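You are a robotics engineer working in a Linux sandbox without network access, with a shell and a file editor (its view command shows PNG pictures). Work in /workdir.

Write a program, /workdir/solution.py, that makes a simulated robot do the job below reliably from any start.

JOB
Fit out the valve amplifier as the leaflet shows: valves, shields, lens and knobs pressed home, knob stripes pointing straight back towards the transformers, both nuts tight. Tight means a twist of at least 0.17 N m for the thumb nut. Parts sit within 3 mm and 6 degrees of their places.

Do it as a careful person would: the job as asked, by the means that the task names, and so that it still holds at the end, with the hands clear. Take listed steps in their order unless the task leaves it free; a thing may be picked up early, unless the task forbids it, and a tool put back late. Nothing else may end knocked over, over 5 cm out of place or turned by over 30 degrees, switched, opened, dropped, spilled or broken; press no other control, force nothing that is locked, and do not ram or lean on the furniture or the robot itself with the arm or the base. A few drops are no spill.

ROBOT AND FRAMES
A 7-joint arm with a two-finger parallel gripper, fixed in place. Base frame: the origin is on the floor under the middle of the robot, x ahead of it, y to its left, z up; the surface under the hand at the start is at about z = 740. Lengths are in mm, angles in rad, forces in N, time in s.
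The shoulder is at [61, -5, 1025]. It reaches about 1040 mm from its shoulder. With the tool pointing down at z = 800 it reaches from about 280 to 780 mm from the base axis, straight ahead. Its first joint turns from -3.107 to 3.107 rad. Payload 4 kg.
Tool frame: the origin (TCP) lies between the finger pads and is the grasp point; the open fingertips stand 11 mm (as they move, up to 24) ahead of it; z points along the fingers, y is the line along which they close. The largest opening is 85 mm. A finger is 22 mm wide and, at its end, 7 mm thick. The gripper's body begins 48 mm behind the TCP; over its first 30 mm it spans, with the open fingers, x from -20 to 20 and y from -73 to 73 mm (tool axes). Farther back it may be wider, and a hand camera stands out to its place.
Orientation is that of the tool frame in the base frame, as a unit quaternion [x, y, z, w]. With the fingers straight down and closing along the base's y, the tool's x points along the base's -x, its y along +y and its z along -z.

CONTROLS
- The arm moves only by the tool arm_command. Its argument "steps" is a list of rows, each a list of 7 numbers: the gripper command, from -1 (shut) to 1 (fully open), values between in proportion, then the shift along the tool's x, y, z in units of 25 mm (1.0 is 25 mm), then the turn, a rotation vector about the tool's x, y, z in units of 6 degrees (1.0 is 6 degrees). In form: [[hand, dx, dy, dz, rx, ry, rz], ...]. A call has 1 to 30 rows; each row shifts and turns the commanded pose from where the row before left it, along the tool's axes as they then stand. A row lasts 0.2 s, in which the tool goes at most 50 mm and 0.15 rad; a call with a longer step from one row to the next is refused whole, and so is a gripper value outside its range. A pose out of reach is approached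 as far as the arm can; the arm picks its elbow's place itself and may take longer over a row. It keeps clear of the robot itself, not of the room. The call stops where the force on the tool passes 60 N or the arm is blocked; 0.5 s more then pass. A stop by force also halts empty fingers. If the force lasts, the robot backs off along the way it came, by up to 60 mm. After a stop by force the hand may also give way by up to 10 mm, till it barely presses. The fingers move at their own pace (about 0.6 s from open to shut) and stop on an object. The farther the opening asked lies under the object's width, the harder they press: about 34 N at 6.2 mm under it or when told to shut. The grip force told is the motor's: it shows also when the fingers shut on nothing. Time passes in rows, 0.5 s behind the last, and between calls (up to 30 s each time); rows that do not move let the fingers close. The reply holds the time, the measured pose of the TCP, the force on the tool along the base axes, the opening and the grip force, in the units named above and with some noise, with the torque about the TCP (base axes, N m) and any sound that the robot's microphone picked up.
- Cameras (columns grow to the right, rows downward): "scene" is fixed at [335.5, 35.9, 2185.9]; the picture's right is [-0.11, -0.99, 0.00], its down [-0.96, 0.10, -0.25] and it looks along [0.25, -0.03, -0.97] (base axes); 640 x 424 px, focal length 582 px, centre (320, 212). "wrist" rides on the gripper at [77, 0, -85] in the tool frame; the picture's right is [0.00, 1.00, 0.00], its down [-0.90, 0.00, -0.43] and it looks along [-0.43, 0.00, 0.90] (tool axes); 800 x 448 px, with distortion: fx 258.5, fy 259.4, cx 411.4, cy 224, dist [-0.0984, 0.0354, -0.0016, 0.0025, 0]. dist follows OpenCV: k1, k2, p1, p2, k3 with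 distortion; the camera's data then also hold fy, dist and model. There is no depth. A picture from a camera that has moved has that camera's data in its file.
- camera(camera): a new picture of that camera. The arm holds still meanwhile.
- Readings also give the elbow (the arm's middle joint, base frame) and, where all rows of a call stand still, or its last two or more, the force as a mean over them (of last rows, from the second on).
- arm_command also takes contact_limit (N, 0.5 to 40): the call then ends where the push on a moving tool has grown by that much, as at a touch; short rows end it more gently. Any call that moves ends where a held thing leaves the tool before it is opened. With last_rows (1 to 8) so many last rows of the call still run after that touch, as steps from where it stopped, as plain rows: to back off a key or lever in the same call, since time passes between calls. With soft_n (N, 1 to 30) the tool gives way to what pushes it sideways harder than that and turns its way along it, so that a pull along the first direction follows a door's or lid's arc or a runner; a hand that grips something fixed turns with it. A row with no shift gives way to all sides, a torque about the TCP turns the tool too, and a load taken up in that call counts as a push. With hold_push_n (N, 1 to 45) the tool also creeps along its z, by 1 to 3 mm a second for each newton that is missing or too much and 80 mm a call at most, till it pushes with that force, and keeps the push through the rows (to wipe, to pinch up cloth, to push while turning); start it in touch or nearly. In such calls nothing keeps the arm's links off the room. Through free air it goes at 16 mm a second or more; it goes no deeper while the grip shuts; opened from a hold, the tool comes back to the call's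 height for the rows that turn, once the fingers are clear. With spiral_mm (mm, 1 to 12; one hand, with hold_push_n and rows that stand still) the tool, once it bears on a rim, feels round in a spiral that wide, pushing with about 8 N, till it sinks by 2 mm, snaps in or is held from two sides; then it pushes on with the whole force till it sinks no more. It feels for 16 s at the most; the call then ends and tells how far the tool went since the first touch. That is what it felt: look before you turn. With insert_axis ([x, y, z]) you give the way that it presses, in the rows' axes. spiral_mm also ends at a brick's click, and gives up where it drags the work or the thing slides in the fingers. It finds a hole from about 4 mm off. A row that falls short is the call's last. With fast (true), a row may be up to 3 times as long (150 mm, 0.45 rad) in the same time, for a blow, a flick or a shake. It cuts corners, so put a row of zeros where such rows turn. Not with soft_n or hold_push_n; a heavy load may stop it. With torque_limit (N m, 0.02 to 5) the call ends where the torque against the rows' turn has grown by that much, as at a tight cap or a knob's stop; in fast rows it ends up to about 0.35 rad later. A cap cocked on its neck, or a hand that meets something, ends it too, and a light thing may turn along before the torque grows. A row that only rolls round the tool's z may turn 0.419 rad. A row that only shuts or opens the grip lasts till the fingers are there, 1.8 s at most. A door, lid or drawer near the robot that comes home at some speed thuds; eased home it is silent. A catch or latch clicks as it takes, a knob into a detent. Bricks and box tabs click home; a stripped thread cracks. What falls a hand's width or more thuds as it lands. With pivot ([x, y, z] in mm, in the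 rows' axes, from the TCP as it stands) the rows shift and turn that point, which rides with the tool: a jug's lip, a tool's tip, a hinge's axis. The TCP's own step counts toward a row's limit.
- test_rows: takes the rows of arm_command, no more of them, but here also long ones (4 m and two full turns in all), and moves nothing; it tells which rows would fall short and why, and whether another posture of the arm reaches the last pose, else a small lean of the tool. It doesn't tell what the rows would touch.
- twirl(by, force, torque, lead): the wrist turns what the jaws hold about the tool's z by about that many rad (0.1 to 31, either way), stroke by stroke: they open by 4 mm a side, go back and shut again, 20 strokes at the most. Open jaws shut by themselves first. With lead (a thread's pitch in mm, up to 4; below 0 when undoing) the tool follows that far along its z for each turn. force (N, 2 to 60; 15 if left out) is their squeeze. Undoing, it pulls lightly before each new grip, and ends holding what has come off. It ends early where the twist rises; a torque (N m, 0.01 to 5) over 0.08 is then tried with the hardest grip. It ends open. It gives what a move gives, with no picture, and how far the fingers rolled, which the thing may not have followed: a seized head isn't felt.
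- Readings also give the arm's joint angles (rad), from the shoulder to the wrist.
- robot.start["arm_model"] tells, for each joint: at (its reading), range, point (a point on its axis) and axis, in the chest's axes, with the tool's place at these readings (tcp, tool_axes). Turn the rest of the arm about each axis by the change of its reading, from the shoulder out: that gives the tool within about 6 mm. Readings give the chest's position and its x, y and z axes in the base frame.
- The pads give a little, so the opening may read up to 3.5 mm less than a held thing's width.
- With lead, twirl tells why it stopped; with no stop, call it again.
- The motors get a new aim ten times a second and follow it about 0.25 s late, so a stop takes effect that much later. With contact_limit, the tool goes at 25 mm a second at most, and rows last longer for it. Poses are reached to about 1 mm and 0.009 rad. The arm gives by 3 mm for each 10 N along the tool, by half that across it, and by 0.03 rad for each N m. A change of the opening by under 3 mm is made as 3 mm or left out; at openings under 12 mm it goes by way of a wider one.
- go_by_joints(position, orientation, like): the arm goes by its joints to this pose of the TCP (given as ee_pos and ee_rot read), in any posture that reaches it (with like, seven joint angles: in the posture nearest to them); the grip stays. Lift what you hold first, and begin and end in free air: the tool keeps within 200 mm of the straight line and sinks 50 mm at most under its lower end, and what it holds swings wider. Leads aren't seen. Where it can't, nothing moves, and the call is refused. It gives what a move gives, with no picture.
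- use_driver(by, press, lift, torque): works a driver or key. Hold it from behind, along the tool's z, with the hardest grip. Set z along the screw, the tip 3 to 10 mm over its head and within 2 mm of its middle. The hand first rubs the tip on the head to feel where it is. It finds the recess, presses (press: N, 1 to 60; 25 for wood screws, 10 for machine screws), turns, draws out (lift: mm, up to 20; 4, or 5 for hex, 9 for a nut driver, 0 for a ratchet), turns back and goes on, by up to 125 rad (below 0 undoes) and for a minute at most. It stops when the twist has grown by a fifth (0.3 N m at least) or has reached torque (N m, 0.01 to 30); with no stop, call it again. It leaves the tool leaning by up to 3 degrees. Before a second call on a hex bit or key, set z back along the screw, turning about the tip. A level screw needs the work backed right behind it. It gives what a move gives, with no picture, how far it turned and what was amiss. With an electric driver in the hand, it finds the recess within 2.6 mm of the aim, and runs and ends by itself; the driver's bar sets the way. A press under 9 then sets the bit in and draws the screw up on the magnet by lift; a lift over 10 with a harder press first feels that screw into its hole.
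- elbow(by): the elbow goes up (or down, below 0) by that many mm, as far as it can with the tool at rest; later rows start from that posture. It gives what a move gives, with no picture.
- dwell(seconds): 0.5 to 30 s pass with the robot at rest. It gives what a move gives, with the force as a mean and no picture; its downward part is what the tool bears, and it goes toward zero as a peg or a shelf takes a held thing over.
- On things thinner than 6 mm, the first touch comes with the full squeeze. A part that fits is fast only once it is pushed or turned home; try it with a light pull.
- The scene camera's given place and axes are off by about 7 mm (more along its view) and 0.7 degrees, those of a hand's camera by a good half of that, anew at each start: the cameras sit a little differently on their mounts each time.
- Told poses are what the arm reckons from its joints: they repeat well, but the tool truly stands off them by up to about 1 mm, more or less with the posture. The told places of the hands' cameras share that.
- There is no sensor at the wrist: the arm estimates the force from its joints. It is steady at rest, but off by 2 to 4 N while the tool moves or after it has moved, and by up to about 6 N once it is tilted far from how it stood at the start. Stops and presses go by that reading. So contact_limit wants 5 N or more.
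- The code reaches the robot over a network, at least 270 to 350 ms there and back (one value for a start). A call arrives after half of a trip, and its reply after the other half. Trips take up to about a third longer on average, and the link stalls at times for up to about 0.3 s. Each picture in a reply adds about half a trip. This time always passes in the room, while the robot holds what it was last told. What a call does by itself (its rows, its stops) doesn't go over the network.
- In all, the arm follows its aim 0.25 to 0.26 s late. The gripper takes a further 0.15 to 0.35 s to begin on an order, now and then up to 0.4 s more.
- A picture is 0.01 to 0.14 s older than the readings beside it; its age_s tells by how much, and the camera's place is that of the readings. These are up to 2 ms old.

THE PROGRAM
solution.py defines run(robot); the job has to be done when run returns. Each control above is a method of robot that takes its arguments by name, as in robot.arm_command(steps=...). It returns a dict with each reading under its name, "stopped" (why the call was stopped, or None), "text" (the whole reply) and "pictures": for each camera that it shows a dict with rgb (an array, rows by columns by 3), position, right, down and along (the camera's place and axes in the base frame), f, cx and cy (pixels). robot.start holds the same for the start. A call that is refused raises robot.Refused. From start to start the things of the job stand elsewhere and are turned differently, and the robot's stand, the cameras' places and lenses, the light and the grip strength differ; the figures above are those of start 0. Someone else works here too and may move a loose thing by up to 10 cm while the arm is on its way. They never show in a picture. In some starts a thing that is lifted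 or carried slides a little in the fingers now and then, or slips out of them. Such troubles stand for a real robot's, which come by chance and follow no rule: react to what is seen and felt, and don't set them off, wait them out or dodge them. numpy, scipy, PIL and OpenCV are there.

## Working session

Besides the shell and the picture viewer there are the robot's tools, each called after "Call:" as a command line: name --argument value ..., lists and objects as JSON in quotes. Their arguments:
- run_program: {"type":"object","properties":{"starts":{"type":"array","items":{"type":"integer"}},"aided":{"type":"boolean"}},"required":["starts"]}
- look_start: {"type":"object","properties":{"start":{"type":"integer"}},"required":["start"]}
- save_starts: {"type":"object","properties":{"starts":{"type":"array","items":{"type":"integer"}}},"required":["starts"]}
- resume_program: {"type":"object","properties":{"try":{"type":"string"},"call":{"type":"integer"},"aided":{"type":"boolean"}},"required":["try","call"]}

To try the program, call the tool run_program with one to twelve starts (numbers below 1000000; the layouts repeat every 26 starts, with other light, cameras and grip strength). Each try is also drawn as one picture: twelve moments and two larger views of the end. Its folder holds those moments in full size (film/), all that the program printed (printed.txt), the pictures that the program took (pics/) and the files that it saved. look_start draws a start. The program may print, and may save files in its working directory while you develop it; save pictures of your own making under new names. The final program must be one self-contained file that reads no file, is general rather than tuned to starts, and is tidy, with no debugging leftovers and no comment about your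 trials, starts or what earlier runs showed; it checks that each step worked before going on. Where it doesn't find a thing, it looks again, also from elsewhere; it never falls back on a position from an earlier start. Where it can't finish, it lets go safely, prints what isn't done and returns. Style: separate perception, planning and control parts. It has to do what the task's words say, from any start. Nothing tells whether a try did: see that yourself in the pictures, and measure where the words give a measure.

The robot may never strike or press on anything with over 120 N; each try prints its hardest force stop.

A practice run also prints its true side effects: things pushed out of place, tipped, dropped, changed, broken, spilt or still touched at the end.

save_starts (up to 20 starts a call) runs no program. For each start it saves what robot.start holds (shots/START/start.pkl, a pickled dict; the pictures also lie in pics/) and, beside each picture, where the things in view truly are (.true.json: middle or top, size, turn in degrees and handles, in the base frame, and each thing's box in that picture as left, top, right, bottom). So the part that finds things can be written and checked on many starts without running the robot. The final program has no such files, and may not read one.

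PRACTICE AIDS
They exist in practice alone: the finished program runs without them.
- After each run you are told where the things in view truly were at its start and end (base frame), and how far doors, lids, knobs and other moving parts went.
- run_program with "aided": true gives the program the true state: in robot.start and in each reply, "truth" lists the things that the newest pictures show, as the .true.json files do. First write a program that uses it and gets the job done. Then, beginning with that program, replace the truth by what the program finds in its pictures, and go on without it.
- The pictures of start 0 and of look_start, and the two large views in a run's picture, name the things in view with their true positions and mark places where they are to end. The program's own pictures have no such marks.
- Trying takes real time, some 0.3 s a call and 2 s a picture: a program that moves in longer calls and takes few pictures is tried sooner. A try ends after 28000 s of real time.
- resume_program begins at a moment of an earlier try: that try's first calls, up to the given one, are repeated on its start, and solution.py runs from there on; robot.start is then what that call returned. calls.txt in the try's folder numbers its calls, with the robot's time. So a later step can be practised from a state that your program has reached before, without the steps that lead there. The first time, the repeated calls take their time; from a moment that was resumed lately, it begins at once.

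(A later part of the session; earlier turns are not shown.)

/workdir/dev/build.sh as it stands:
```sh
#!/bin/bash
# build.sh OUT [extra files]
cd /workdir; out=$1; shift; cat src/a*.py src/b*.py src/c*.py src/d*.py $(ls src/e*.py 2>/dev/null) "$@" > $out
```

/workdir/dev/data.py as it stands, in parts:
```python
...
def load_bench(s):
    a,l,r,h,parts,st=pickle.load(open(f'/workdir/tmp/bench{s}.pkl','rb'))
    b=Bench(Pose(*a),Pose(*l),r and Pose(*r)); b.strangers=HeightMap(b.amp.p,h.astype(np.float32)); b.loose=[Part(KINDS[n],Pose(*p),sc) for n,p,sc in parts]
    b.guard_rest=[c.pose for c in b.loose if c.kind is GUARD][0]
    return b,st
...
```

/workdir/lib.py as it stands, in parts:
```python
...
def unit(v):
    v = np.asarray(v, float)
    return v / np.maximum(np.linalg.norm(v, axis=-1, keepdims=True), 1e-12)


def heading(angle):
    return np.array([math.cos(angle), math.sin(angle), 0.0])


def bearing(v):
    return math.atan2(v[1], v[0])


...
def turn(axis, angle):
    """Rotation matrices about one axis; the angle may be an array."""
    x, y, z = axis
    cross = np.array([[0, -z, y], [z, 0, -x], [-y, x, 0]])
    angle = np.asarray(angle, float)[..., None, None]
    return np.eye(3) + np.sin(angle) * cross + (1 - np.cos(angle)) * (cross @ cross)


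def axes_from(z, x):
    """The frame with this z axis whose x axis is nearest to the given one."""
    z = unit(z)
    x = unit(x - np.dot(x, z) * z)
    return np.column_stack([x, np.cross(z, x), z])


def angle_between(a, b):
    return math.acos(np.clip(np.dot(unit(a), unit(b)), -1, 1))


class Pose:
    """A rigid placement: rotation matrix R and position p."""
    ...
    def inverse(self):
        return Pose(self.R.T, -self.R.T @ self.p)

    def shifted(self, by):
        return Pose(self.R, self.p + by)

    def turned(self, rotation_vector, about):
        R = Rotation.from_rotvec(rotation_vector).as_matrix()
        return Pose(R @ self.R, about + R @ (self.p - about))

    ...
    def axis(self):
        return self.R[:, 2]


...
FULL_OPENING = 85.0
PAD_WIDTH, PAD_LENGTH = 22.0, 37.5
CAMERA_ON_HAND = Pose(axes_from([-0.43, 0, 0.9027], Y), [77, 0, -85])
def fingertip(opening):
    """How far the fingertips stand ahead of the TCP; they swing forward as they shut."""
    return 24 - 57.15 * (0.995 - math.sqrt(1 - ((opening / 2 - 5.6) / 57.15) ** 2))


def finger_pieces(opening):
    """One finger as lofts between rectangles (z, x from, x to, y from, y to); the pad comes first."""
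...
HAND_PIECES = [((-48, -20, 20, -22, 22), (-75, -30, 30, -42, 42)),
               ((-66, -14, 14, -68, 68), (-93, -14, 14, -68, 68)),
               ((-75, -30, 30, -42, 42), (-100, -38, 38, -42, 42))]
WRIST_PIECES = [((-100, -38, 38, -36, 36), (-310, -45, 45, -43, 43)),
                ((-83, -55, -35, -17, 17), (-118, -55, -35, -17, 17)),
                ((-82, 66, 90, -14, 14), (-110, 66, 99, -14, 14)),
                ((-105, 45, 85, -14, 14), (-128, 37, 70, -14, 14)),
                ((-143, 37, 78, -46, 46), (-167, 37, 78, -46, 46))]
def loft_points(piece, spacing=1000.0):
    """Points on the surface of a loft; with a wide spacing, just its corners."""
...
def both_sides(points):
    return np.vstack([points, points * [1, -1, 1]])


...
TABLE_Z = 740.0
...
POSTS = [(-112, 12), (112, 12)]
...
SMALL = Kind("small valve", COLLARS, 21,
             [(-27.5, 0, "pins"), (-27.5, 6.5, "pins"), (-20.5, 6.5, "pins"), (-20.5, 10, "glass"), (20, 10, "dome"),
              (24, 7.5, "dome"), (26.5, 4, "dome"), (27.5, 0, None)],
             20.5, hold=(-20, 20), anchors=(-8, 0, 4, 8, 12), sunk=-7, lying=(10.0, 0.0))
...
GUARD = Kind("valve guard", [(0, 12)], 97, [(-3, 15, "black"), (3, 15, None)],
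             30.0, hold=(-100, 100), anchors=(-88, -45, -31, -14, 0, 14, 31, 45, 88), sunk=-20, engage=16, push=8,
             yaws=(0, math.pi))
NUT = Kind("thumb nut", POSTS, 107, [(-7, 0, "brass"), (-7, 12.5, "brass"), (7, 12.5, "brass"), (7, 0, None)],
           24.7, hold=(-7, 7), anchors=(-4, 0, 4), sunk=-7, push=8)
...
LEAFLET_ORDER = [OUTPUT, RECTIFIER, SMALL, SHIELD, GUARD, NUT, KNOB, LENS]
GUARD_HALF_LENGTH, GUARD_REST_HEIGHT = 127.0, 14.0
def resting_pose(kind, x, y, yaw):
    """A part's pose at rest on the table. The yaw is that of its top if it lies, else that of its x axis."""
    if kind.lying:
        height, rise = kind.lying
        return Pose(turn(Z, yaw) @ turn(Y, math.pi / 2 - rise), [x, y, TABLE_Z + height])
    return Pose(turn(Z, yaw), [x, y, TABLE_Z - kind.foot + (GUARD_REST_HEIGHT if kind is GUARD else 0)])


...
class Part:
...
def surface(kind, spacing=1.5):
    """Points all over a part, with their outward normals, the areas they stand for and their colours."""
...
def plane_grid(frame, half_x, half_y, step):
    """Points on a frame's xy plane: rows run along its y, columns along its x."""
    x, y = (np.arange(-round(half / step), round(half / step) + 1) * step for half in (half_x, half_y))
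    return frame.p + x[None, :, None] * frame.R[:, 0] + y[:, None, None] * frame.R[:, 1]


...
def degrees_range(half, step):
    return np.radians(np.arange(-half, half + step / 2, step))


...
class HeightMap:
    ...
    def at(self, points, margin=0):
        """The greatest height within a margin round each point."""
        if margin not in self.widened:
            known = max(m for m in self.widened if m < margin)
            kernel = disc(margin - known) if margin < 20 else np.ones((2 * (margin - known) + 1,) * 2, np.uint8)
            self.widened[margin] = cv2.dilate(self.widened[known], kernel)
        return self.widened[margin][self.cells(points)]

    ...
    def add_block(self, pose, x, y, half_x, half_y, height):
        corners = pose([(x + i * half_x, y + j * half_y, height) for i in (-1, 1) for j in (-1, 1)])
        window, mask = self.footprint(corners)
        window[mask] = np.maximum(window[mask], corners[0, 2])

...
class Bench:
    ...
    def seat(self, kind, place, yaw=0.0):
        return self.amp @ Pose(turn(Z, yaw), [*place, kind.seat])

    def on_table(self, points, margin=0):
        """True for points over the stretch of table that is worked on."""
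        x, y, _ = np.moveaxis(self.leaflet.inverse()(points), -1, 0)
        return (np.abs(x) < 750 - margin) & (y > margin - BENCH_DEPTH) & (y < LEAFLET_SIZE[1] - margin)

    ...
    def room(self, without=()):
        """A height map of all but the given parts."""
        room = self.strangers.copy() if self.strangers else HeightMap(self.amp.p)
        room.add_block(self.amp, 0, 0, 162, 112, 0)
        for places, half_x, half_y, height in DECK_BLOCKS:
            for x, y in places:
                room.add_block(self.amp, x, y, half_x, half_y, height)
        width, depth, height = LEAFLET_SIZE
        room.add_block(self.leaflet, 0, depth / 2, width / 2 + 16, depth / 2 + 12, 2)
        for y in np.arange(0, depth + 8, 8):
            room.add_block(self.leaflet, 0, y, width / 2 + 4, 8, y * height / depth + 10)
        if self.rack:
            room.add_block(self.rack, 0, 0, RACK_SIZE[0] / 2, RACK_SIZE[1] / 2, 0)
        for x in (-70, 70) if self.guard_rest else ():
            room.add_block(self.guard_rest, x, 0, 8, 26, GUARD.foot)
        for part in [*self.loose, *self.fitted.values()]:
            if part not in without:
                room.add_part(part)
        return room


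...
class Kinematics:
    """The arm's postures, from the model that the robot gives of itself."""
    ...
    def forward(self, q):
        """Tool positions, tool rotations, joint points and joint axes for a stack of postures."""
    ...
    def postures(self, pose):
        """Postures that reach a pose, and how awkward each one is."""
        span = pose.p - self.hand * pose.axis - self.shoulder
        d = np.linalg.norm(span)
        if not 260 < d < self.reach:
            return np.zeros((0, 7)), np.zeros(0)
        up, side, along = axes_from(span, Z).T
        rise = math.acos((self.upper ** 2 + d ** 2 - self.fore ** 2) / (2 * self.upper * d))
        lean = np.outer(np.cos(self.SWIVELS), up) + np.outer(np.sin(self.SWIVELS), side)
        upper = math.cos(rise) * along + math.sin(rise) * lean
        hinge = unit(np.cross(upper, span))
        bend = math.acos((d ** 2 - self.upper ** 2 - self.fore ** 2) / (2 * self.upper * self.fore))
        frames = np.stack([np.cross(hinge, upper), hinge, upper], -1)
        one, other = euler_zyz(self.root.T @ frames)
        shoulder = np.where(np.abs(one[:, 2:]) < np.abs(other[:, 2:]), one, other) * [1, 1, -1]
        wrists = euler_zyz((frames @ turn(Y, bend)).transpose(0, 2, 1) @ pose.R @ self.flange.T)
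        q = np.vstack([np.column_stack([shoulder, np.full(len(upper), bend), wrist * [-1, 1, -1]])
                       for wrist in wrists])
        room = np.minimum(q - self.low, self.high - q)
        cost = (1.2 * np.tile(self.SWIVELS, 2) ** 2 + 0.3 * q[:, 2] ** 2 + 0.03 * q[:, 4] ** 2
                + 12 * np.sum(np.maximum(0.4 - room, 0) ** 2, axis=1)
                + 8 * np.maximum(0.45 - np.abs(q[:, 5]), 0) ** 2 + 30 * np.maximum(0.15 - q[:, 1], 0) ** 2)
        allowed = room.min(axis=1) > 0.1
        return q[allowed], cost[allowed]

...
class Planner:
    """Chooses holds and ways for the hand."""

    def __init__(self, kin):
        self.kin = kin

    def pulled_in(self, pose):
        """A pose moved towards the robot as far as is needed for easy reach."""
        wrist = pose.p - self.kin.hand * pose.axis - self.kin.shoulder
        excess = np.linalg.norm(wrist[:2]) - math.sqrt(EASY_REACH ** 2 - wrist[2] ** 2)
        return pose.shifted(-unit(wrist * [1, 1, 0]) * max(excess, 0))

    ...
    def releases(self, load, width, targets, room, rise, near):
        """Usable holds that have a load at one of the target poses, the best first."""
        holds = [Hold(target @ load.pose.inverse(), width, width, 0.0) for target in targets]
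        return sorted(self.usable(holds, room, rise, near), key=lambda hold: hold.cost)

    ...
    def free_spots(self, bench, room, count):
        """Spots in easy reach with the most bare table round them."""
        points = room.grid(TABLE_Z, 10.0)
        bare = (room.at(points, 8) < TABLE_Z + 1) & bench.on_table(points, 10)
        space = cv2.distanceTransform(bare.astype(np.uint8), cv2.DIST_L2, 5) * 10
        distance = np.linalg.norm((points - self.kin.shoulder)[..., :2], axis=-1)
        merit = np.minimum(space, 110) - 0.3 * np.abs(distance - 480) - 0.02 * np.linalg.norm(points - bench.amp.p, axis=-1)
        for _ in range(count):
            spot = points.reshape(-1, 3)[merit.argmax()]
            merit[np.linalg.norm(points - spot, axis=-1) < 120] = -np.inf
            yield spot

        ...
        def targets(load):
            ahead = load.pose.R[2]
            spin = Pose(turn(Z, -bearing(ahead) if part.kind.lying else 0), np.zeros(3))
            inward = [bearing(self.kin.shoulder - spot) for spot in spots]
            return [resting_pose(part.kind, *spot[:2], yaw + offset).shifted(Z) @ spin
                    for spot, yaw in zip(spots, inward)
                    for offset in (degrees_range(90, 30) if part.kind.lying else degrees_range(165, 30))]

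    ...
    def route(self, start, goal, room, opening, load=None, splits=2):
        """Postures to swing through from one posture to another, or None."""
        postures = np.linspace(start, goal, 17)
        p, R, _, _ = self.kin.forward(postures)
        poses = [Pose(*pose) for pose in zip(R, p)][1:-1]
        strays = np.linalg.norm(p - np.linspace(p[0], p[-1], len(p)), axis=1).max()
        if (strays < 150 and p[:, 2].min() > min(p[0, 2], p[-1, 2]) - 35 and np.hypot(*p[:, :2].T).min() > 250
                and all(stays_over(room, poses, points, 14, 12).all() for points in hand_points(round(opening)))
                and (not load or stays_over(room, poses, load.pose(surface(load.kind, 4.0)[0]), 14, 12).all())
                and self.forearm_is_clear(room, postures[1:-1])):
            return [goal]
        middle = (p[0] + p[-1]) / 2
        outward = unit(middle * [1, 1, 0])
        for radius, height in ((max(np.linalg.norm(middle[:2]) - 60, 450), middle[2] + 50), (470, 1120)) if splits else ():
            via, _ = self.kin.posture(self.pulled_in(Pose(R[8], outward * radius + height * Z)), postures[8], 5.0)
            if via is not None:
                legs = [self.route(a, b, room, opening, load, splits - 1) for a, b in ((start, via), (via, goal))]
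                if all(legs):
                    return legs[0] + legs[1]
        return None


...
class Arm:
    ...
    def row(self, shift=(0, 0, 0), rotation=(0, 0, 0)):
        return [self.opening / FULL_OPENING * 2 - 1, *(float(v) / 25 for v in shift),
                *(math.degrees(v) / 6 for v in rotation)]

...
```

View /workdir/tmp/a.png

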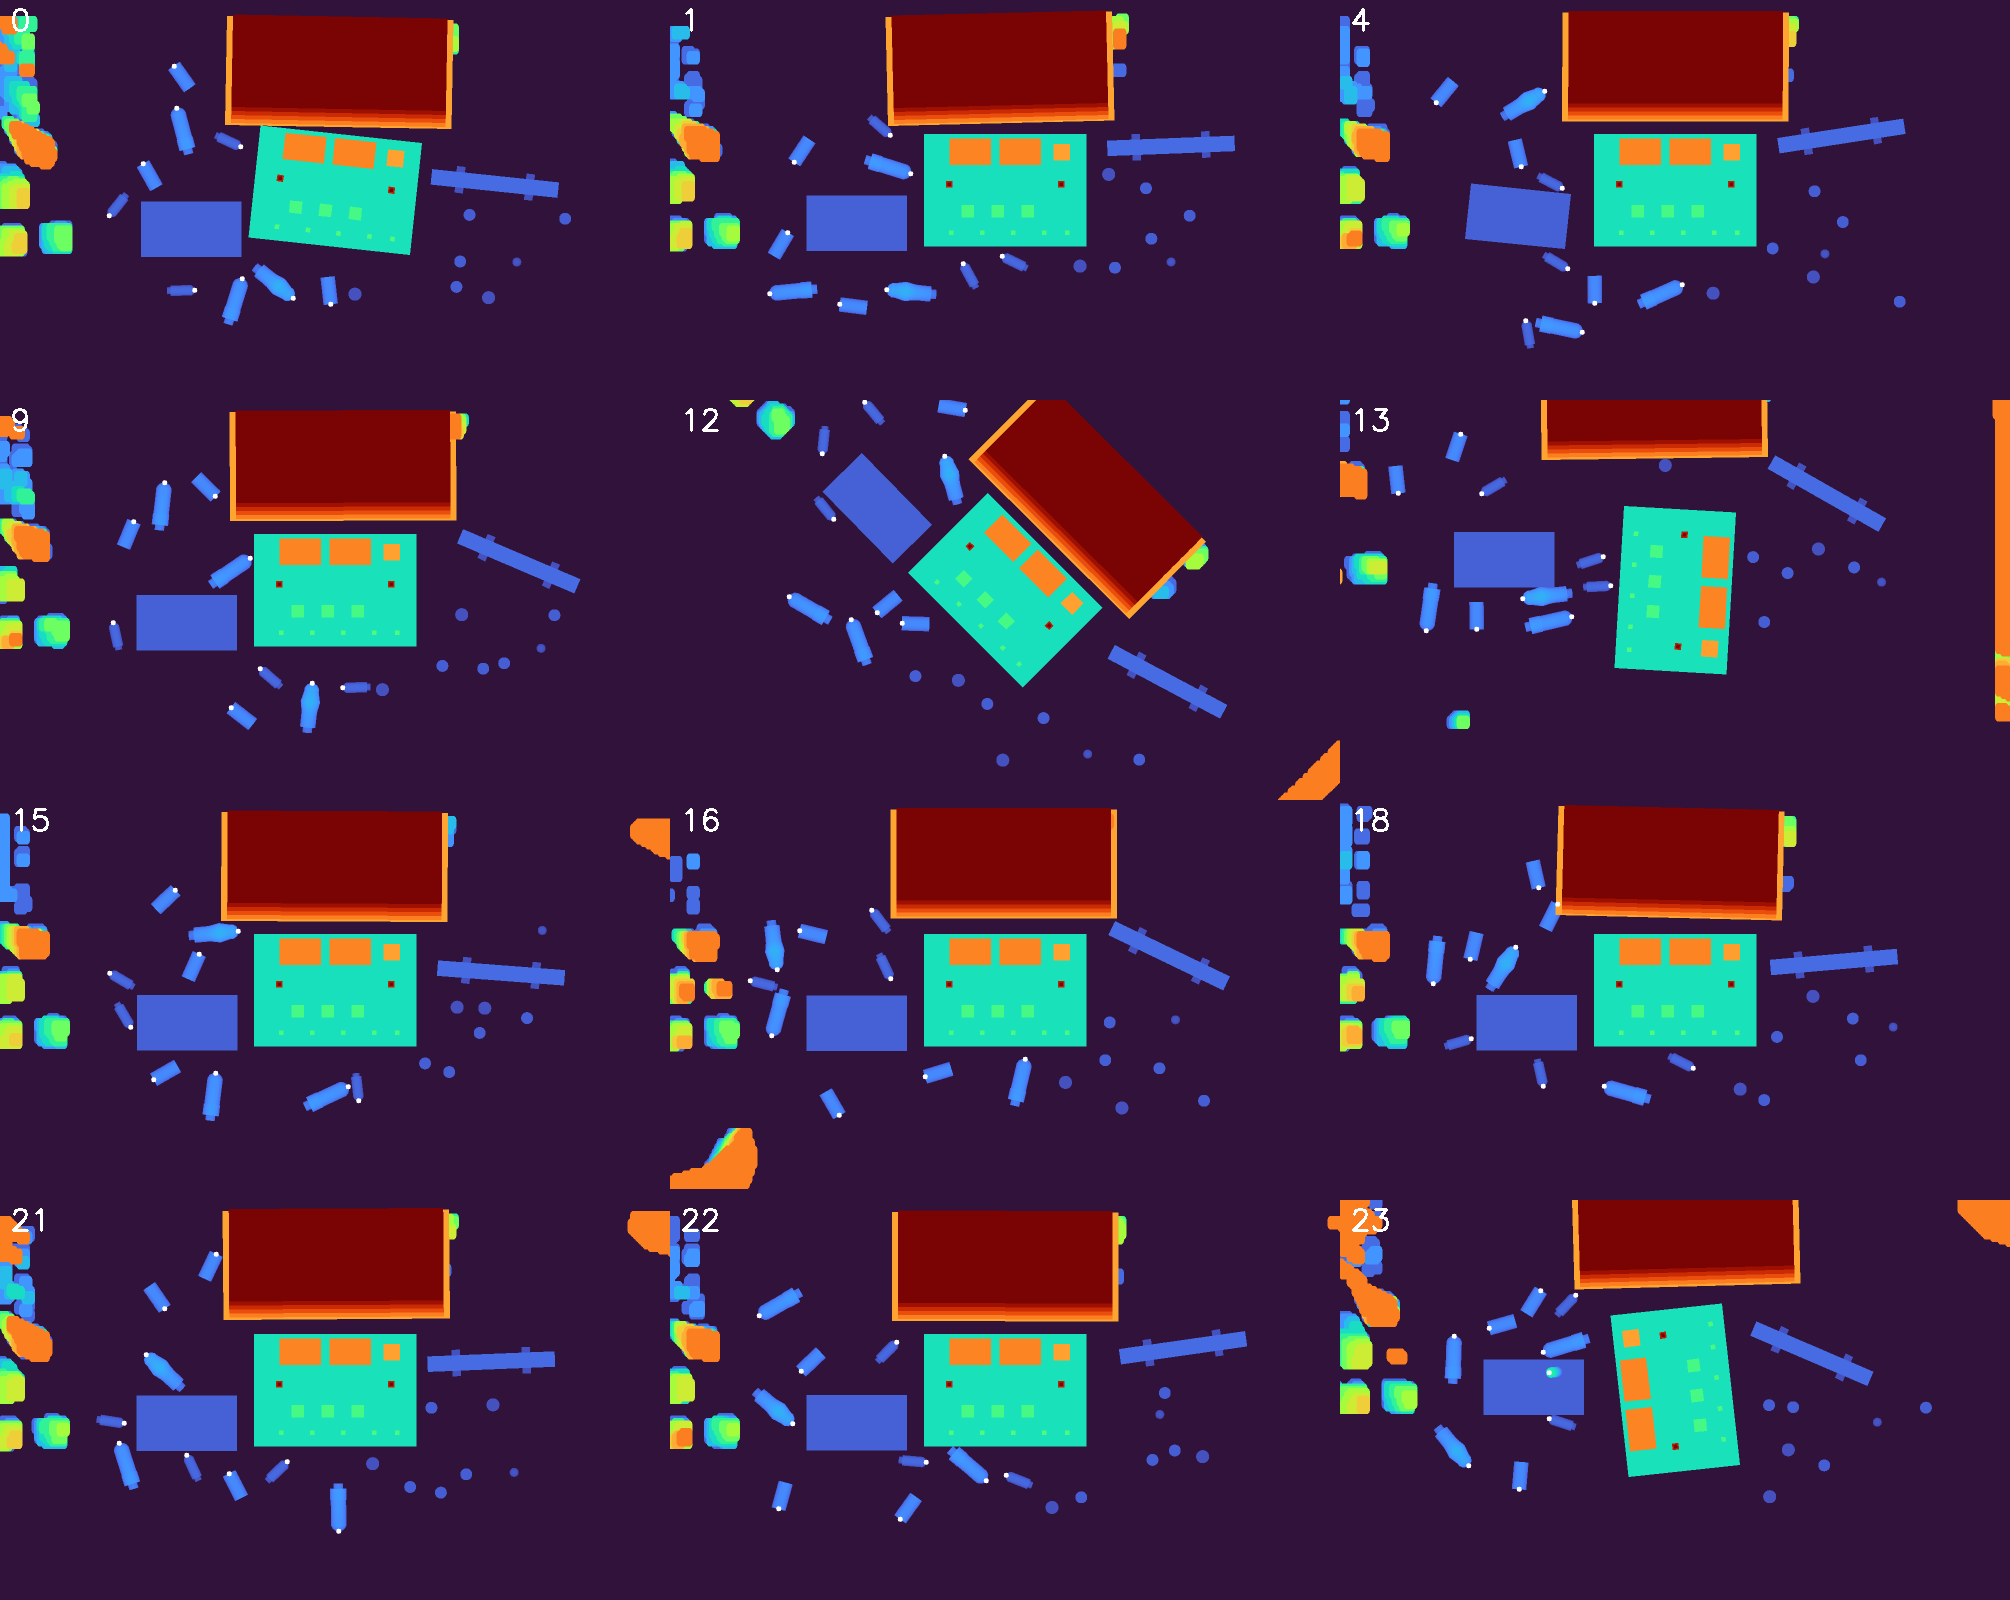

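```bash
cd /workdir && cp src/c2_plan.py tmp/c2_old.py && cat > src/c2_plan.py <<'EOF'


# ---- Room for the hand ----

TRAVEL_Z = 1000.0       # the TCP's height on the way between things
EASY_REACH = 712.0      # from the shoulder to the wrist, with some bend left in the elbow
LIFT = 30.0             # a hold is entered and left in a straight line over at least this far


@functools.cache
def hand_points(opening):
    """Points on the fingertips, and on the rest of the hand."""
    pieces = finger_pieces(opening)
    return (both_sides(np.vstack([loft_points(piece, 3.7) for piece in pieces[:2]])).astype(np.float32),
            np.vstack([both_sides(loft_points(piece, 10)) for piece in pieces[2:]]
                      + [loft_points(piece, 13) for piece in HAND_PIECES + WRIST_PIECES]).astype(np.float32))


@functools.cache
def pad_corners(opening):
    return both_sides(loft_points(finger_pieces(opening)[0]))


def stays_over(room, poses, points, margin, gap):
    """For each pose, whether these points stay a gap over all that is within a margin."""
    R, p = np.array([pose.R for pose in poses], np.float32), np.array([pose.p for pose in poses], np.float32)
    points = points @ R.reshape(-1, 3, 3).transpose(0, 2, 1) + p.reshape(-1, 1, 3)
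    return np.all(points[..., 2] >= room.at(points, margin) + gap, axis=1)


def hand_is_clear(room, poses, opening, roomy=False):
    tips, rest = hand_points(round(opening))
    clear = stays_over(room, poses, tips, 5 if roomy else 2, 1.4)
    clear[clear] = stays_over(room, list(itertools.compress(poses, clear)), rest, *((14, 9) if roomy else (8, 4)))
    return clear


def way_out(tool):
    """The steepest way up along which the pads slide off what they held."""
    return unit(Z - tool.R[2, 1] * tool.R[:, 1])


def between(a, b, share):
    rotation = Rotation.from_matrix(b.R @ a.R.T).as_rotvec()
    return a.turned(rotation * share, a.p).shifted((b.p - a.p) * share)


# ---- Ways to hold a part ----

PAD_SPOTS = [(0, 4.5), (0, 8), (0, 13), (0, 19), (-7, 4.5), (7, 4.5)]      # across a pad, and back from its tip


@dataclass(eq=False)
class Hold:
    """Where the tool takes hold of a part or lets it go."""

    tool: Pose
    cost: float = 0.0
    opening: float = 0.0
    posture: np.ndarray = None
    way: list = None        # the poses that lead from it up to the travelling height


def spine_of(part):
    return part.pose.R[:, 0] if part.kind is GUARD else part.pose.axis


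def grip_frames(part):
    """Orientations of the tool whose fingers close across a part."""
    spine = spine_of(part)
    level = unit(np.cross(Z, spine)) if abs(spine[2]) < 0.99 else part.pose.R[:, 1]
    pitches = degrees_range(67.5, 7.5)
    if part.kind is NUT:
        pitches = np.union1d(pitches.round(4), degrees_range(15, 2.5).round(4))
    for line in turn(spine, degrees_range(84, 7)) @ level:
        down = unit(line * line[2] - Z)
        for side, pitch in itertools.product((1, -1), pitches if abs(line[2]) < 0.6 else ()):
            ahead = math.cos(pitch) * down + math.sin(pitch) * np.cross(line, down)
            yield np.column_stack([np.cross(side * line, ahead), side * line, ahead])


def pressing_cost(part, R, p):
    """The added cost of tool poses for pressing a part home; inf where the fingers would be in the way."""
    slant = angle_between(R[:, 2], -part.pose.axis)
    lowest = (p - part.pose.p) @ part.pose.axis + (pad_corners(part.kind.width) @ R.T @ part.pose.axis).min()
    fits = (lowest > part.kind.sunk + 1.5) & (slant < 1.25)
    if part.kind is NUT:
        fits &= (np.abs((p - part.pose.p) @ R[:, 0]) < 1.5) & (slant < 0.27)
    return np.where(fits, 8 * slant if part.kind is NUT else 1.2 * slant ** 2, math.inf)


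def grip_options(part, frames, to_fit):
    """Holds that have a part well between the pads, whatever may stand in their way, the best first."""
    kind, spine, holds = part.kind, spine_of(part), []
    stretch = np.arange(kind.hold[0], kind.hold[1] + 0.1)
    tip, body = fingertip(kind.width), part.pose(surface(kind, 8.0)[0])
    pad = pad_corners(kind.width + 8) + Z * (tip - fingertip(kind.width + 8))
    spots = np.array([(x, 0, tip - depth) for x, depth in PAD_SPOTS])
    for R in frames:
        p = (part.pose.p + np.outer(kind.anchors, spine)[:, None] - spots @ R.T).reshape(-1, 3)
        up = way_out(Pose(R, p))
        p += np.outer(np.maximum(TABLE_Z + 2 - p[:, 2] - (pad @ R[2]).min(), 0) / up[2], up)
        x, _, z = np.moveaxis((part.pose.p + np.outer(stretch, spine) - p[:, None]) @ R, -1, 0)
        inside = np.minimum(PAD_WIDTH / 2 - np.abs(x), PAD_LENGTH / 2 - np.abs(z - tip + PAD_LENGTH / 2))
        length, firm = np.count_nonzero(inside > 0, axis=1), inside.max(axis=1)
        lever = np.abs((inside > 0) @ stretch) / np.maximum(length, 1) / (0.8 * np.ptp(stretch) + 10)
        costs = (25 / np.maximum(length, 1) + 5 / np.maximum(firm, 0.1) + lever + 12 * R[2, 1] ** 2
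                 + 0.5 * angle_between(R[:, 2], -Z) ** 2 + 0.8 * angle_between(R @ CAMERA_ON_HAND.axis, -Z) ** 2
                 + (pressing_cost(part, R, p) if to_fit else 0))
        x, _, z = np.moveaxis((body - p[:, None]) @ R, -1, 0)
        good = (length >= 7) & (firm >= 2.5) & (costs < math.inf) & ~np.any((np.abs(x) < 34) & (z < -42), axis=1)
        distinct = {tuple(np.round(p[i] / 3)): i for i in np.argsort(-costs) if good[i]}
        holds += [Hold(Pose(R, p[i]), costs[i]) for i in distinct.values()]
    return sorted(holds, key=lambda hold: hold.cost)


@dataclass
class Transfer:
    """A plan to take a part and to let it go elsewhere."""

    grip: Hold
    release: Hold
    load: Part              # the part in the tool frame

    @property
    def cost(self):
        return self.grip.cost + self.release.cost


@dataclass
class Shove:
    """A plan to move a part over the table with shut fingers, from behind it or pressing on its top."""

    start: Hold
    end: Hold
    on_top: bool
    outcome: Pose


def gaps_round(part, shifts, points):
    """For each shift of a part, how far these points lie from it, seen from above."""
    half = GUARD_HALF_LENGTH - 15 if part.kind is GUARD else max(part.kind.top - part.kind.radius, 0)
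    spine = spine_of(part)[:2]
    offsets = points[:, :2] - (part.pose.p + shifts)[:, None, :2]
    along = np.clip(offsets @ spine, -half, half)
    return np.linalg.norm(offsets - along[..., None] * spine, axis=-1) - part.kind.radius


@functools.cache
def shoving_frames():
    """Orientations for shut fingers, each with a cost for its lean."""
    leans = [(0.0, 0.0, roll) for roll in degrees_range(172.5, 15)]
    leans += itertools.product(degrees_range(172.5, 15), np.radians([15, 30, 45, 60]), degrees_range(157.5, 45) + 0.39)
    return [(turn(Z, yaw) @ turn(Y, math.pi - lean) @ turn(Z, roll), lean ** 2 + 0.3 * abs(math.sin(2 * roll)) * lean)
            for yaw, lean, roll in leans]
EOF
cat > src/c3_planner.py <<'EOF'


class Planner:
    """Chooses holds and ways for the hand."""

    def __init__(self, kin):
        self.kin = kin

    def pulled_in(self, pose):
        """A pose moved towards the robot as far as is needed for easy reach."""
        wrist = pose.p - self.kin.hand * pose.axis - self.kin.shoulder
        excess = np.linalg.norm(wrist[:2]) - math.sqrt(EASY_REACH ** 2 - wrist[2] ** 2)
        return pose.shifted(-unit(wrist * [1, 1, 0]) * max(excess, 0))

    def in_reach(self, holds, rise):
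        """The holds from which the tool can rise so far, with a cost for working near the end of the reach."""
        p, z = (np.reshape(v, (-1, 3)) for v in ([h.tool.p for h in holds], [h.tool.axis for h in holds]))
        stretch = np.array([self.kin.stretch(p + up * Z, z) for up in (0, rise)])
        return [replace(hold, cost=hold.cost + max(most - 700, 0) / 25)
                for hold, least, most in zip(holds, stretch.min(axis=0), stretch.max(axis=0))
                if least > 300 and most < self.kin.reach - 1]

    def forearm_is_clear(self, room, postures):
        joints = self.kin.forward(postures)[2]
        points = joints[:, 5, None] + np.linspace(0, 1, 8)[:, None] * (joints[:, 3] - joints[:, 5])[:, None]
        return bool(np.all(points[..., 2] - 55 > room.at(points, 40)))

    def usable(self, holds, width, room, near, spares=(14, 10, 6)):
        """The holds that have room for the hand, with their openings, postures and full costs, the best first."""
        found = []
        holds = list(itertools.compress(holds, hand_is_clear(room, [hold.tool for hold in holds], width)))
        for spare, roomy, cost in zip(spares, (True, False, False), (0, 0.6, 1.5)):
            clear = np.all([hand_is_clear(room, [hold.tool.shifted(way_out(hold.tool) * back) for hold in holds],
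                                          width + spare, roomy) for back in (0, 12)], axis=0)
            for hold in itertools.compress(holds, clear):
                posture, effort = self.kin.posture(hold.tool, near)
                if posture is not None:
                    found.append(Hold(hold.tool, hold.cost + cost + effort, width + spare, posture))
            holds = list(itertools.compress(holds, ~clear))
        return sorted(found, key=lambda hold: hold.cost)

    def add_way(self, hold, room, rise, load=None):
        """Finds the way from a hold up to the travelling height; False if something is in it."""
        low = hold.tool.shifted(way_out(hold.tool) * rise)
        highest = [up for up in np.arange(0, TRAVEL_Z - low.p[2], 10)
                   if up == 0 or self.kin.stretch(low.p + up * Z, low.axis) < EASY_REACH + 10][-1]
        straight = self.pulled_in(low.shifted((TRAVEL_Z - low.p[2]) * Z))
        backed = [self.pulled_in(straight.shifted(-back * unit(low.axis * [1, 1, 0]))) for back in (60, 120)]
        knees = [low.shifted(up * Z) for up in (highest, min(highest, 60), 0)]
        for knee, top in itertools.product(knees, [straight] + backed):
            poses = [between(a, b, share) for a, b in ((low, knee), (knee, top)) for share in np.linspace(0, 1, 14)]
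            if (hand_is_clear(room, poses, hold.opening).all() and hand_is_clear(room, [top], FULL_OPENING, True)[0]
                    and (not load or stays_over(room, poses[15:], load.pose(surface(load.kind, 4.0)[0]), 2, 1).all())
                    and self.kin.posture(top)[0] is not None):
                hold.way = [low, knee, top]
                return self.forearm_is_clear(room, hold.posture)
        return False

    def grips(self, part, room, near, to_fit=False, like=None):
        """Usable holds of a part, roughly from the best on; with like, only those turned much like that pose."""
        frames = [R for R in grip_frames(part) if like is None or np.trace(R.T @ like.R) > 2.94]
        options = sorted(self.in_reach(grip_options(part, frames, to_fit), LIFT), key=lambda hold: hold.cost)
        for first in range(0, len(options), 150):
            yield from self.usable(options[first:first + 150], part.kind.width, room, near)

    def releases(self, load, targets, room, rise, near):
        """Usable holds that have a load at one of the target poses, the best first."""
        holds = [Hold(target @ load.pose.inverse()) for target in targets]
        return self.usable(self.in_reach(holds, rise), load.kind.width, room, near)

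    def transfer(self, part, grips, targets, room, rise, breadth):
        """The cheapest transfer of a part to one of the poses that targets gives for its load, or None."""
        plans = []
        for count, grip in enumerate(grips):
            best = min((plan.cost for plan in plans), default=math.inf)
            if count > 15 * breadth or len(plans) > 3 * breadth or (count > 10 and grip.cost > best):
                break
            load = Part(part.kind, grip.tool.inverse() @ part.pose)
            releases = self.releases(load, targets(load), room, rise, grip.posture)
            if releases and self.add_way(grip, room, LIFT, load):
                plans += [Transfer(grip, release, load) for release in releases[:3]]
        plans.sort(key=lambda plan: plan.cost)
        return next((plan for plan in plans if self.add_way(plan.release, room, rise, plan.load)), None)

    def fitting(self, bench, part, place, near, like=None):
        """A transfer of a part straight to its place, or None."""
        room = bench.room(without=[part, bench.fitted.get((SMALL, place))])
        seats = [bench.seat(part.kind, place, yaw) for yaw in part.kind.yaws]
        return self.transfer(part, self.grips(part, room, near, True, like), lambda _: seats, room, part.kind.rise, 40)

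    def free_spots(self, bench, room, count):
        """Spots in easy reach with the most bare table round them."""
        points = room.grid(TABLE_Z, 10.0)
        bare = (room.at(points, 8) < TABLE_Z + 1) & bench.on_table(points, 10)
        space = cv2.distanceTransform(bare.astype(np.uint8), cv2.DIST_L2, 5) * 10
        distance = np.linalg.norm((points - self.kin.shoulder)[..., :2], axis=-1)
        merit = (np.minimum(space, 110) - 0.3 * np.abs(distance - 480)
                 - 0.02 * np.linalg.norm(points - bench.amp.p, axis=-1))
        for _ in range(count):
            spot = points.reshape(-1, 3)[merit.argmax()]
            merit[np.linalg.norm(points - spot, axis=-1) < 120] = -np.inf
            yield spot

    def laying_down(self, load, spots):
        """Poses in which a load may be laid down at these spots; a lying part has its top towards the robot."""
        spin = Pose(turn(Z, -bearing(load.pose.R[2]) if load.kind.lying else 0), np.zeros(3))
        return [resting_pose(load.kind, *spot[:2], bearing(self.kin.shoulder - spot) + offset).shifted(Z) @ spin
                for spot in spots for offset in degrees_range(90 if load.kind.lying else 165, 30)]

    def fetching(self, bench, part, near, like=None):
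        """A transfer of a part to where it is easy to take, or None."""
        room = bench.room(without=[part])
        spots = list(self.free_spots(bench, room, 2))
        return self.transfer(part, self.grips(part, room, near, like=like),
                             lambda load: self.laying_down(load, spots), room, LIFT, 10)

    def useful_shifts(self, bench, part, room):
        """Shifts over the table that leave a part easier to take, as (gain, direction, length, on top)."""
        grid = plane_grid(Pose(np.eye(3), part.pose.p), 300, 300, 4.0).reshape(-1, 3)
        heights = np.where(bench.on_table(grid), room.at(grid) - TABLE_Z, 40)
        points, wanted = grid[heights > 3], 22 + 0.6 * heights[heights > 3].clip(0, 120)
        spine = bearing(spine_of(part))
        for offset in degrees_range(180, 22.5)[1:]:
            direction, lengths = heading(spine + offset), np.arange(0, 91, 5.0)
            shifts = np.outer(lengths, direction)
            gaps = gaps_round(part, shifts, points)
            far = np.linalg.norm((part.pose.p + shifts - self.kin.shoulder)[:, :2], axis=1)
            trouble = (np.maximum(wanted - gaps, 0).max(axis=1, initial=0) / 25
                       + np.maximum(30 - gaps.min(axis=1, initial=30), 0) / 25 + np.maximum(far - 650, 0) / 70)
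            free = np.logical_and.accumulate(np.all(gaps > np.minimum(gaps[0] - 1, 5), axis=1))
            gains = np.where(free, trouble[0] - trouble - lengths / 300, 0)
            askew = abs(math.sin(2 * offset)) if part.kind.lying else 0
            for on_top, most in ((False, 19), (False, 9), (True, 4 if abs(math.sin(offset)) > 0.3 else 9)):
                best = gains[:most].argmax()
                if gains[best] > 0.1 and (part.kind.lying or not on_top):
                    yield gains[best] * (1 - 0.6 * askew) * (0.6 if on_top else 1), direction, lengths[best], on_top

    def shove_starts(self, part, direction, on_top, full_room):
        """Holds with the shut fingers on top of a part, or close behind it."""
        starts, corners = [], pad_corners(0.0)
        for R, cost in shoving_frames():
            points = corners @ R.T
            lowest = points[points[:, 2] < points[:, 2].min() + 0.5].mean(axis=0)
            if on_top:
                starts.append(Hold(Pose(R, part.pose.p + part.kind.width / 2 * Z - lowest), cost))
            else:
                height = TABLE_Z + 3 - lowest[2]
                nose = R[:, 2] * min((part.pose.p[2] - height) / R[2, 2], fingertip(0))
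                starts.append(Hold(Pose(R, np.append((part.pose.p - nose)[:2], height)), cost))
        if on_top:
            return starts
        behind = []
        for back in part.kind.radius + np.arange(10, 30 + part.kind.top, 4):
            tools = [hold.tool.shifted(-direction * back) for hold in starts]
            clear = stays_over(full_room, tools, hand_points(0)[0], 5, 1.4)
            behind += [Hold(tool, hold.cost) for hold, tool in itertools.compress(zip(starts, tools), clear)]
            starts = list(itertools.compress(starts, ~clear))
        return behind

    def shoving(self, bench, part, near):
        """A shove that leaves a part easier to take, or None."""
        room, full_room = bench.room(without=[part]), bench.room()
        for _, direction, length, on_top in sorted(self.useful_shifts(bench, part, room), key=lambda way: -way[0]):
            starts = self.in_reach(self.shove_starts(part, direction, on_top, full_room), LIFT)
            for start in self.usable(starts, 0, room if on_top else full_room, near, spares=(0, 0))[:40]:
                touching = [run for run in range(60) if on_top or not hand_is_clear(
                    full_room, [start.tool.shifted(direction * run)], 0)[0]]
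                run = direction * (1.7 * length + 8 if on_top else length + min(touching, default=0))
                path = [start.tool.shifted(run * share) for share in np.linspace(0, 1, 12)]
                end = Hold(path[-1], posture=self.kin.posture(path[-1], start.posture)[0])
                if (touching and end.posture is not None and hand_is_clear(room, path, 0).all()
                        and self.add_way(start, full_room, LIFT) and self.add_way(end, room, LIFT)):
                    return Shove(start, end, on_top, part.pose.shifted(direction * length))
        return None

    def swing_is_clear(self, postures, room, opening, load):
        """True if the hand keeps near the straight line and well away from everything on its way through postures."""
        p, R, _, _ = self.kin.forward(postures)
        poses = [Pose(*pose) for pose in zip(R, p)][1:-1]
        clouds = [*hand_points(round(opening))] + ([load.pose(surface(load.kind, 4.0)[0])] if load else [])
        return (np.linalg.norm(p - np.linspace(p[0], p[-1], len(p)), axis=1).max() < 150
                and p[:, 2].min() > min(p[0, 2], p[-1, 2]) - 35 and np.hypot(*p[:, :2].T).min() > 250
                and all(stays_over(room, poses, points, 14, 9).all() for points in clouds)
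                and self.forearm_is_clear(room, postures[1:-1]))

    def route(self, start, goal, room, opening, load=None, splits=2):
        """Postures to swing through from one posture to another, or None."""
        postures = np.linspace(start, goal, 17)
        if self.swing_is_clear(postures, room, opening, load):
            return [goal]
        p, R, _, _ = self.kin.forward(postures[::8])
        middle = (p[0] + p[2]) / 2
        down = axes_from(-Z, R[1][:, 0])
        vias = ((R[1], max(np.linalg.norm(middle[:2]) - 60, 450), middle[2] + 50), (R[1], 500, 1100), (down, 520, 1060))
        for frame, radius, height in vias if splits else ():
            pose = self.pulled_in(Pose(frame, heading(bearing(middle)) * radius + height * Z))
            via, _ = self.kin.posture(pose, postures[8], 5.0)
            first = via is not None and self.route(start, via, room, opening, load, splits - 1)
            second = first and self.route(via, goal, room, opening, load, splits - 1)
            if second:
                return first + second
        return None
EOF
python - <<'EOF'
import re
s=open('/workdir/src/b3_room.py').read()
s=s.replace("""        room.add_block(self.leaflet, 0, depth / 2, width / 2 + 16, depth / 2 + 12, 2)
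        for y in np.arange(0, depth + 8, 8):
            room.add_block(self.leaflet, 0, y, width / 2 + 4, 8, y * height / depth + 10)""","""        room.add_block(self.leaflet, 0, depth / 2, width / 2 + 13, depth / 2 + 6, 2)
        for y in np.arange(0, depth + 4, 4):
            room.add_block(self.leaflet, 0, y, width / 2 + 3, 6, y * height / depth + 6)""")
open('/workdir/src/b3_room.py','w').write(s)
EOF
cat > tmp/p1.py <<'EOF'
import sys,time; sys.path.insert(0,'.')
from dev.data import *
def dry(s,verbose=False):
    b,st=load_bench(s); kin=Kinematics(st); pl=Planner(kin); q=np.array(st['joint angles']); out=[]; t0=time.time(); nr=0
    for kind in LEAFLET_ORDER:
        o=[]
        for place in sorted(kind.places,key=lambda p:-np.linalg.norm(b.amp([*p,0])-kin.shoulder)):
            tag=''; moved=set()
            for attempt in range(8):
                cands=sorted([p for p in b.loose if p.kind is kind],key=lambda p:np.linalg.norm(p.pose.p-kin.shoulder))
                part=cands[0]; done=False
                pr=pl.fitting(b,part,place,q)
                if pr and (pr.cost<8 or part in moved): done=True
                else:
                    pf=None if part in moved else pl.fetching(b,part,q)
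                    if pf and pf.grip.cost<9: pr=pf; moved.add(part)
                    else:
                        sh=None if part in moved else pl.shoving(b,part,q)
                        if sh:
                            d=sh.outcome.p-part.pose.p; tag+=f"{'T' if sh.on_top else 'S'}{np.linalg.norm(d):.0f}>"
                            if verbose: print('shove',kind.name,part.pose.p.round(),d.round(),sh.on_top,sh.start.tool.axis.round(2),round(sh.start.cost,1),round(math.degrees(angle_between(d,spine_of(part)))))
                            part.pose=sh.outcome; continue
                        if pf: pr=pf; moved.add(part)
                        elif pr: done=True
                if not pr: tag+='NONE'+str(cands[0].pose.p.round()[:2]); b.loose.remove(cands[0]); b.fitted[kind,place]=Part(kind,b.seat(kind,place)); break
                g,r,load=pr.grip,pr.release,pr.load; room=b.room(without=[part])
                q1=kin.posture(g.way[-1],g.posture,5.)[0]; q2=kin.posture(r.way[-1],r.posture,5.)[0]
                R1=pl.route(q,q1,room,85); R2=pl.route(q1,q2,room,kind.width,load)
                if verbose:
                    t=part.pose.inverse()@g.tool
                    print(kind.name,place,done,part.pose.p.round(),'slant',round(math.degrees(angle_between(t.axis,-Z))),'roll',round(math.degrees(math.asin(g.tool.R[2,1]))),'load',load.pose.p.round(1),'open',g.opening-kind.width,r.opening-kind.width,'rel z',r.tool.axis.round(2),'camz',g.tool.R[2,0].round(2),round(g.cost,1),round(r.cost,1))
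                    if R1 is None: print('  !',q.round(1),q1.round(1))
                    if R2 is None: print('  !!',q1.round(1),q2.round(1))
                q=q2
                tag+=('' if done else 'f')+(f'{pr.cost:.0f}' if pr.cost>6.5 else '.')+''.join('!' if R is None else '' for R in (R1,R2))
                part.pose=r.tool@load.pose
                if done: b.loose.remove(part); b.fitted[kind,place]=part; break
                tag+='>'
            o.append(tag)
        out.append(kind.name[:2]+' '+' '.join(o))
    print(s,f'{time.time()-t0:.0f}s',' | '.join(out),flush=True)
if __name__=='__main__':
    for s in sys.argv[1:]: dry(int(s.strip('v')),'v' in s)
EOF
dev/build.sh lib.py && export OMP_NUM_THREADS=1 OPENBLAS_NUM_THREADS=1 && (timeout 560 python tmp/p1.py 0 1 2 3 4 5 6 7 8 9 10 11 12 > tmp/o1.txt 2>&1 & timeout 560 python tmp/p1.py 13 14 15 16 18 19 20 21 22 23 24 25 > tmp/o2.txt 2>&1; wait; cat tmp/o1.txt tmp/o2.txt)
```

```text
0 17s ou .! f.>. | re . | sm . 7 T15>. | va . f.>.! T15>f.>. | va . | th . . | kn . . . . | la .
1 16s ou . f.>. | re .! | sm f.>. f.>. S90>f.>. | va . . . | va . | th . . | kn . . . f.>. | la .
2 13s ou .! f7>. | re f.>. | sm . . . | va f.>. . f.>. | va . | th . . | kn . . . . | la .
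3 13s ou . f.>.!! | re . | sm S90>. . f.>.! | va . 8 f.!>.! | va . | th . . | kn . . . . | la .
4 15s ou . . | re f.>. | sm . . f7>. | va . . T15>S35>T15>f7>. | va . | th . . | kn . . . . | la .
5 12s ou . f.>.! | re . | sm . . . | va 7 f.>. f.>. | va . | th . . | kn . 7 . . | la .
6 11s ou . f.>. | re 8 | sm f.>. . . | va 7 . f.>.! | va . | th . . | kn . .! . . | la .
7 9s ou .! . | re . | sm . 7 f.>. | va . . . | va . | th . . | kn . . . . | la .
8 13s ou . . | re f.>. | sm . f.>. f.>. | va . f.>.! . | va . | th . . | kn . . . . | la .
9 15s ou f.>.! f.>. | re . | sm .! f.>. f.>.! | va . f.>. T40>f7>. | va . | th . . | kn . . . . | la .
10 11s ou 7 . | re . | sm . f.>.!! f.>.!! | va . . f.>. | va . | th . . | kn . . . f.>. | la .
11 12s ou . . | re . | sm f.>. . f.>.! | va . f.>.! . | va . | th . . | kn . . f.>. . | la .
12 13s ou . . | re f.>.! | sm S85>. . f.>.! | va . . T40>f7>. | va . | th . . | kn . . . . | la .
13 13s ou . . | re f.>.! | sm f.>. . . | va . f.>. . | va . | th . f.>. | kn . .! . .! | la .
14 11s ou . f.>.! | re . | sm . . . | va . . . | va . | th . . | kn . . . . | la .
15 13s ou . . | re f.>. | sm . f.>. f.>.!! | va . f.>.! f.>. | va . | th . . | kn . . . . | la .
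16 14s ou . . | re . | sm f.>. . f8>. | va 7 . . | va NONE[ 695. -688.] | th f.>NONE[ 356. -460.] . | kn . 7 . f.>. | la .
18 14s ou . . | re 7 | sm f.>7! . . | va . f.>.! T15>S55>. | va . | th . . | kn . . . . | la .
19 15s ou . f.>.! | re f.>. | sm f.>.! f.>.! S80>f.>. | va . . . | va . | th . . | kn . . . . | la .
20 11s ou f.>. . | re . | sm . . f.>. | va . f.>. . | va . | th . . | kn . . . . | la .
21 14s ou . f.>.! | re f.>.! | sm f.>.! f.>.! . | va . . NONE[973. 241.] | va . | th . . | kn . . . . | la .
22 16s ou . S5>T15>T15>T15>f.>.! | re . | sm 7 f.>. f.>. | va . . . | va . | th . . | kn . . . . | la .
23 19s ou T15>f.>. f.>.! | re . | sm T15>f.>.!! . f.>.!! | va . S20>f.>. f.>.!! | va . | th f.>NONE[484. 226.] . | kn . . . . | la .
24 16s ou 7 . | re . | sm T15>T15>. T5>S15>NONE[590. -66.] T15>f.>. | va . 7 . | va . | th . . | kn . . . . | la .
25 13s ou . 7 | re . | sm . T15>T10>. S50>7 | va f.>.!! . f.>.! | va . | th . . | kn . . . . | la .
```

```bash
cd /workdir && export OMP_NUM_THREADS=1 OPENBLAS_NUM_THREADS=1 && python tmp/p1.py 10v 23v | cut -c1-220 | grep -E '^  !|nut|shove'
cat > tmp/p3.py <<'EOF'
import sys,time; sys.path.insert(0,'.')
from dev.data import *
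for s in (0,8,10,16,23):
    b,st=load_bench(s); kin=Kinematics(st)
    for place in POSTS:
        p=b.seat(NUT,place).p; u=unit((p-kin.shoulder)*[1,1,0]); row=[]
        for t in (0,5,10,15,20,25):
            z=-Z*math.cos(math.radians(t))+u*math.sin(math.radians(t)); row.append(kin.stretch(p+Z*22-z*18,z).round())
        print(s,place,round(np.linalg.norm((p-kin.shoulder)[:2])),row)
EOF
python tmp/p3.py
```

```text
  ! [ 0.7  0.6 -0.   1.2  0.   1.4 -1.6] [ 0.2  0.9 -0.1  1.1  2.3 -1.7 -1. ]
  !! [ 0.2  0.9 -0.1  1.1  2.3 -1.7 -1. ] [ 0.   0.6 -0.   1.3  0.5  1.   1.8]
  ! [ 0.5  0.6 -0.1  1.2 -0.2  1.4  1.7] [ 1.3  0.9  0.1  1.1 -2.3 -1.7  1. ]
  !! [ 1.3  0.9  0.1  1.1 -2.3 -1.7  1. ] [0.1 0.8 0.1 1.  0.4 1.5 1.2]
thumb nut (-112, 12) True [ 568. -447.  747.] slant 8 roll 0 load [-0.6  0.  20.2] open 14.000000000000004 14.000000000000004 rel z [ 0.12 -0.04 -0.99] camz 0.13 4.4 1.1
thumb nut (112, 12) True [ 702. -397.  747.] slant 10 roll 0 load [-0.8  0.  20.6] open 14.000000000000004 14.000000000000004 rel z [ 0.16 -0.06 -0.98] camz 0.17 4.5 0.2
shove output valve [794. 224. 755.] [14.  4.  0.] True [ 0.26  0.03 -0.97] 0.3 90
  ! [-0.4  0.8  0.1  0.9  0.4  1.6 -1.8] [-1.   0.7  0.   1.1  2.6 -1.4 -1.1]
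shove small valve [639. 232. 750.] [-14.   5.   0.] True [ 0.  0. -1.] 0.1 90
  ! [ 0.2  0.4 -0.   1.5 -0.3  1.3  1.8] [ 1.   0.7 -0.   1.4 -2.4 -1.6  0.8]
  !! [ 1.   0.7 -0.   1.4 -2.4 -1.6  0.8] [-0.3  0.8 -0.   1.1 -0.7  1.2 -1.7]
  ! [-0.3  0.9  0.1  0.8  0.7  1.7 -1.9] [-1.3  1.  -0.2  0.8  2.4 -1.7 -1.2]
  !! [-1.3  1.  -0.2  0.8  2.4 -1.7 -1.2] [-0.4  0.8 -0.   1.  -0.5  1.6 -1.2]
shove valve shield [836. 352. 754.] [-20.   2.   0.] False [ 0.46  0.19 -0.87] 2.2 68
  ! [ 1.1  0.8  0.   1.1  0.8  1.7 -2.1] [ 0.2  0.8  0.   1.1  2.3 -1.7 -1. ]
  !! [ 0.2  0.8  0.   1.1  2.3 -1.7 -1. ] [-0.5  0.7 -0.1  1.2 -0.6  1.4 -1.3]
thumb nut (112, 12) False [ 492. -183.  747.] slant 5 roll 0 load [-0.8 -0.  19.8] open 14.000000000000004 14.000000000000004 rel z [ 0.08  0.04 -1.  ] camz 0.09 3.0 0.2
thumb nut (-112, 12) True [ 585. -220.  747.] slant 0 roll 0 load [ 0.   0.  18.9] open 14.000000000000004 14.000000000000004 rel z [ 0.  0. -1.] camz 0.0 2.9 0.1
0 (-112, 12) 709 [np.float64(744.0), np.float64(716.0), np.float64(688.0), np.float64(660.0), np.float64(631.0), np.float64(603.0)]
0 (112, 12) 686 [np.float64(722.0), np.float64(694.0), np.float64(666.0), np.float64(638.0), np.float64(609.0), np.float64(581.0)]
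8 (-112, 12) 678 [np.float64(714.0), np.float64(686.0), np.float64(658.0), np.float64(630.0), np.float64(601.0), np.float64(573.0)]
8 (112, 12) 713 [np.float64(747.0), np.float64(720.0), np.float64(692.0), np.float64(663.0), np.float64(635.0), np.float64(606.0)]
10 (-112, 12) 731 [np.float64(764.0), np.float64(737.0), np.float64(709.0), np.float64(680.0), np.float64(652.0), np.float64(623.0)]
10 (112, 12) 517 [np.float64(563.0), np.float64(536.0), np.float64(509.0), np.float64(481.0), np.float64(453.0), np.float64(425.0)]
16 (-112, 12) 629 [np.float64(668.0), np.float64(640.0), np.float64(613.0), np.float64(584.0), np.float64(556.0), np.float64(527.0)]
16 (112, 12) 747 [np.float64(779.0), np.float64(752.0), np.float64(723.0), np.float64(695.0), np.float64(666.0), np.float64(638.0)]
23 (-112, 12) 532 [np.float64(577.0), np.float64(550.0), np.float64(523.0), np.float64(495.0), np.float64(467.0), np.float64(438.0)]
23 (112, 12) 755 [np.float64(788.0), np.float64(760.0), np.float64(732.0), np.float64(703.0), np.float64(675.0), np.float64(646.0)]
```

```bash
cd /workdir && export OMP_NUM_THREADS=1 OPENBLAS_NUM_THREADS=1 && sed -i 's/        allowed = room.min(axis=1) > 0.1/        allowed = (room.min(axis=1) > 0.1) \& (np.abs(q[:, 4]) < 1.85)/' src/c1_kin.py && dev/build.sh lib.py && cat > tmp/p3.py <<'EOF'
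import sys,time; sys.path.insert(0,'.')
from dev.data import *
b,st=load_bench(23); kin=Kinematics(st); pl=Planner(kin); print(kin.low,kin.high)
part=Part(NUT,resting_pose(NUT,484,226,0)); b.loose=[part]; b.fitted[GUARD,(0,12)]=Part(GUARD,b.seat(GUARD,(0,12)))
room=b.room(without=[part]); G=list(pl.grips(part,room,None,True)); print(len(G))
import collections
print(collections.Counter(round(math.degrees(angle_between(g.tool.axis,-Z))) for g in G))
for i,g in enumerate(G):
    load=Part(NUT,g.tool.inverse()@part.pose); R=pl.releases(load,[b.seat(NUT,(112,12),y) for y in NUT.yaws],room,NUT.rise,None)
    if R: print(i,g.cost,R[0].cost); break
EOF
python tmp/p3.py
```

```text
[-3.05 -2.2  -3.05  0.03 -3.05 -2.04 -3.05] [3.05 2.2  3.05 2.53 3.05 2.04 3.05]
1696
Counter({2: 358, 5: 274, 13: 244, 10: 224, 15: 224, 8: 222, 0: 150})
926 4.690246578919098 0.7533157798489933
```

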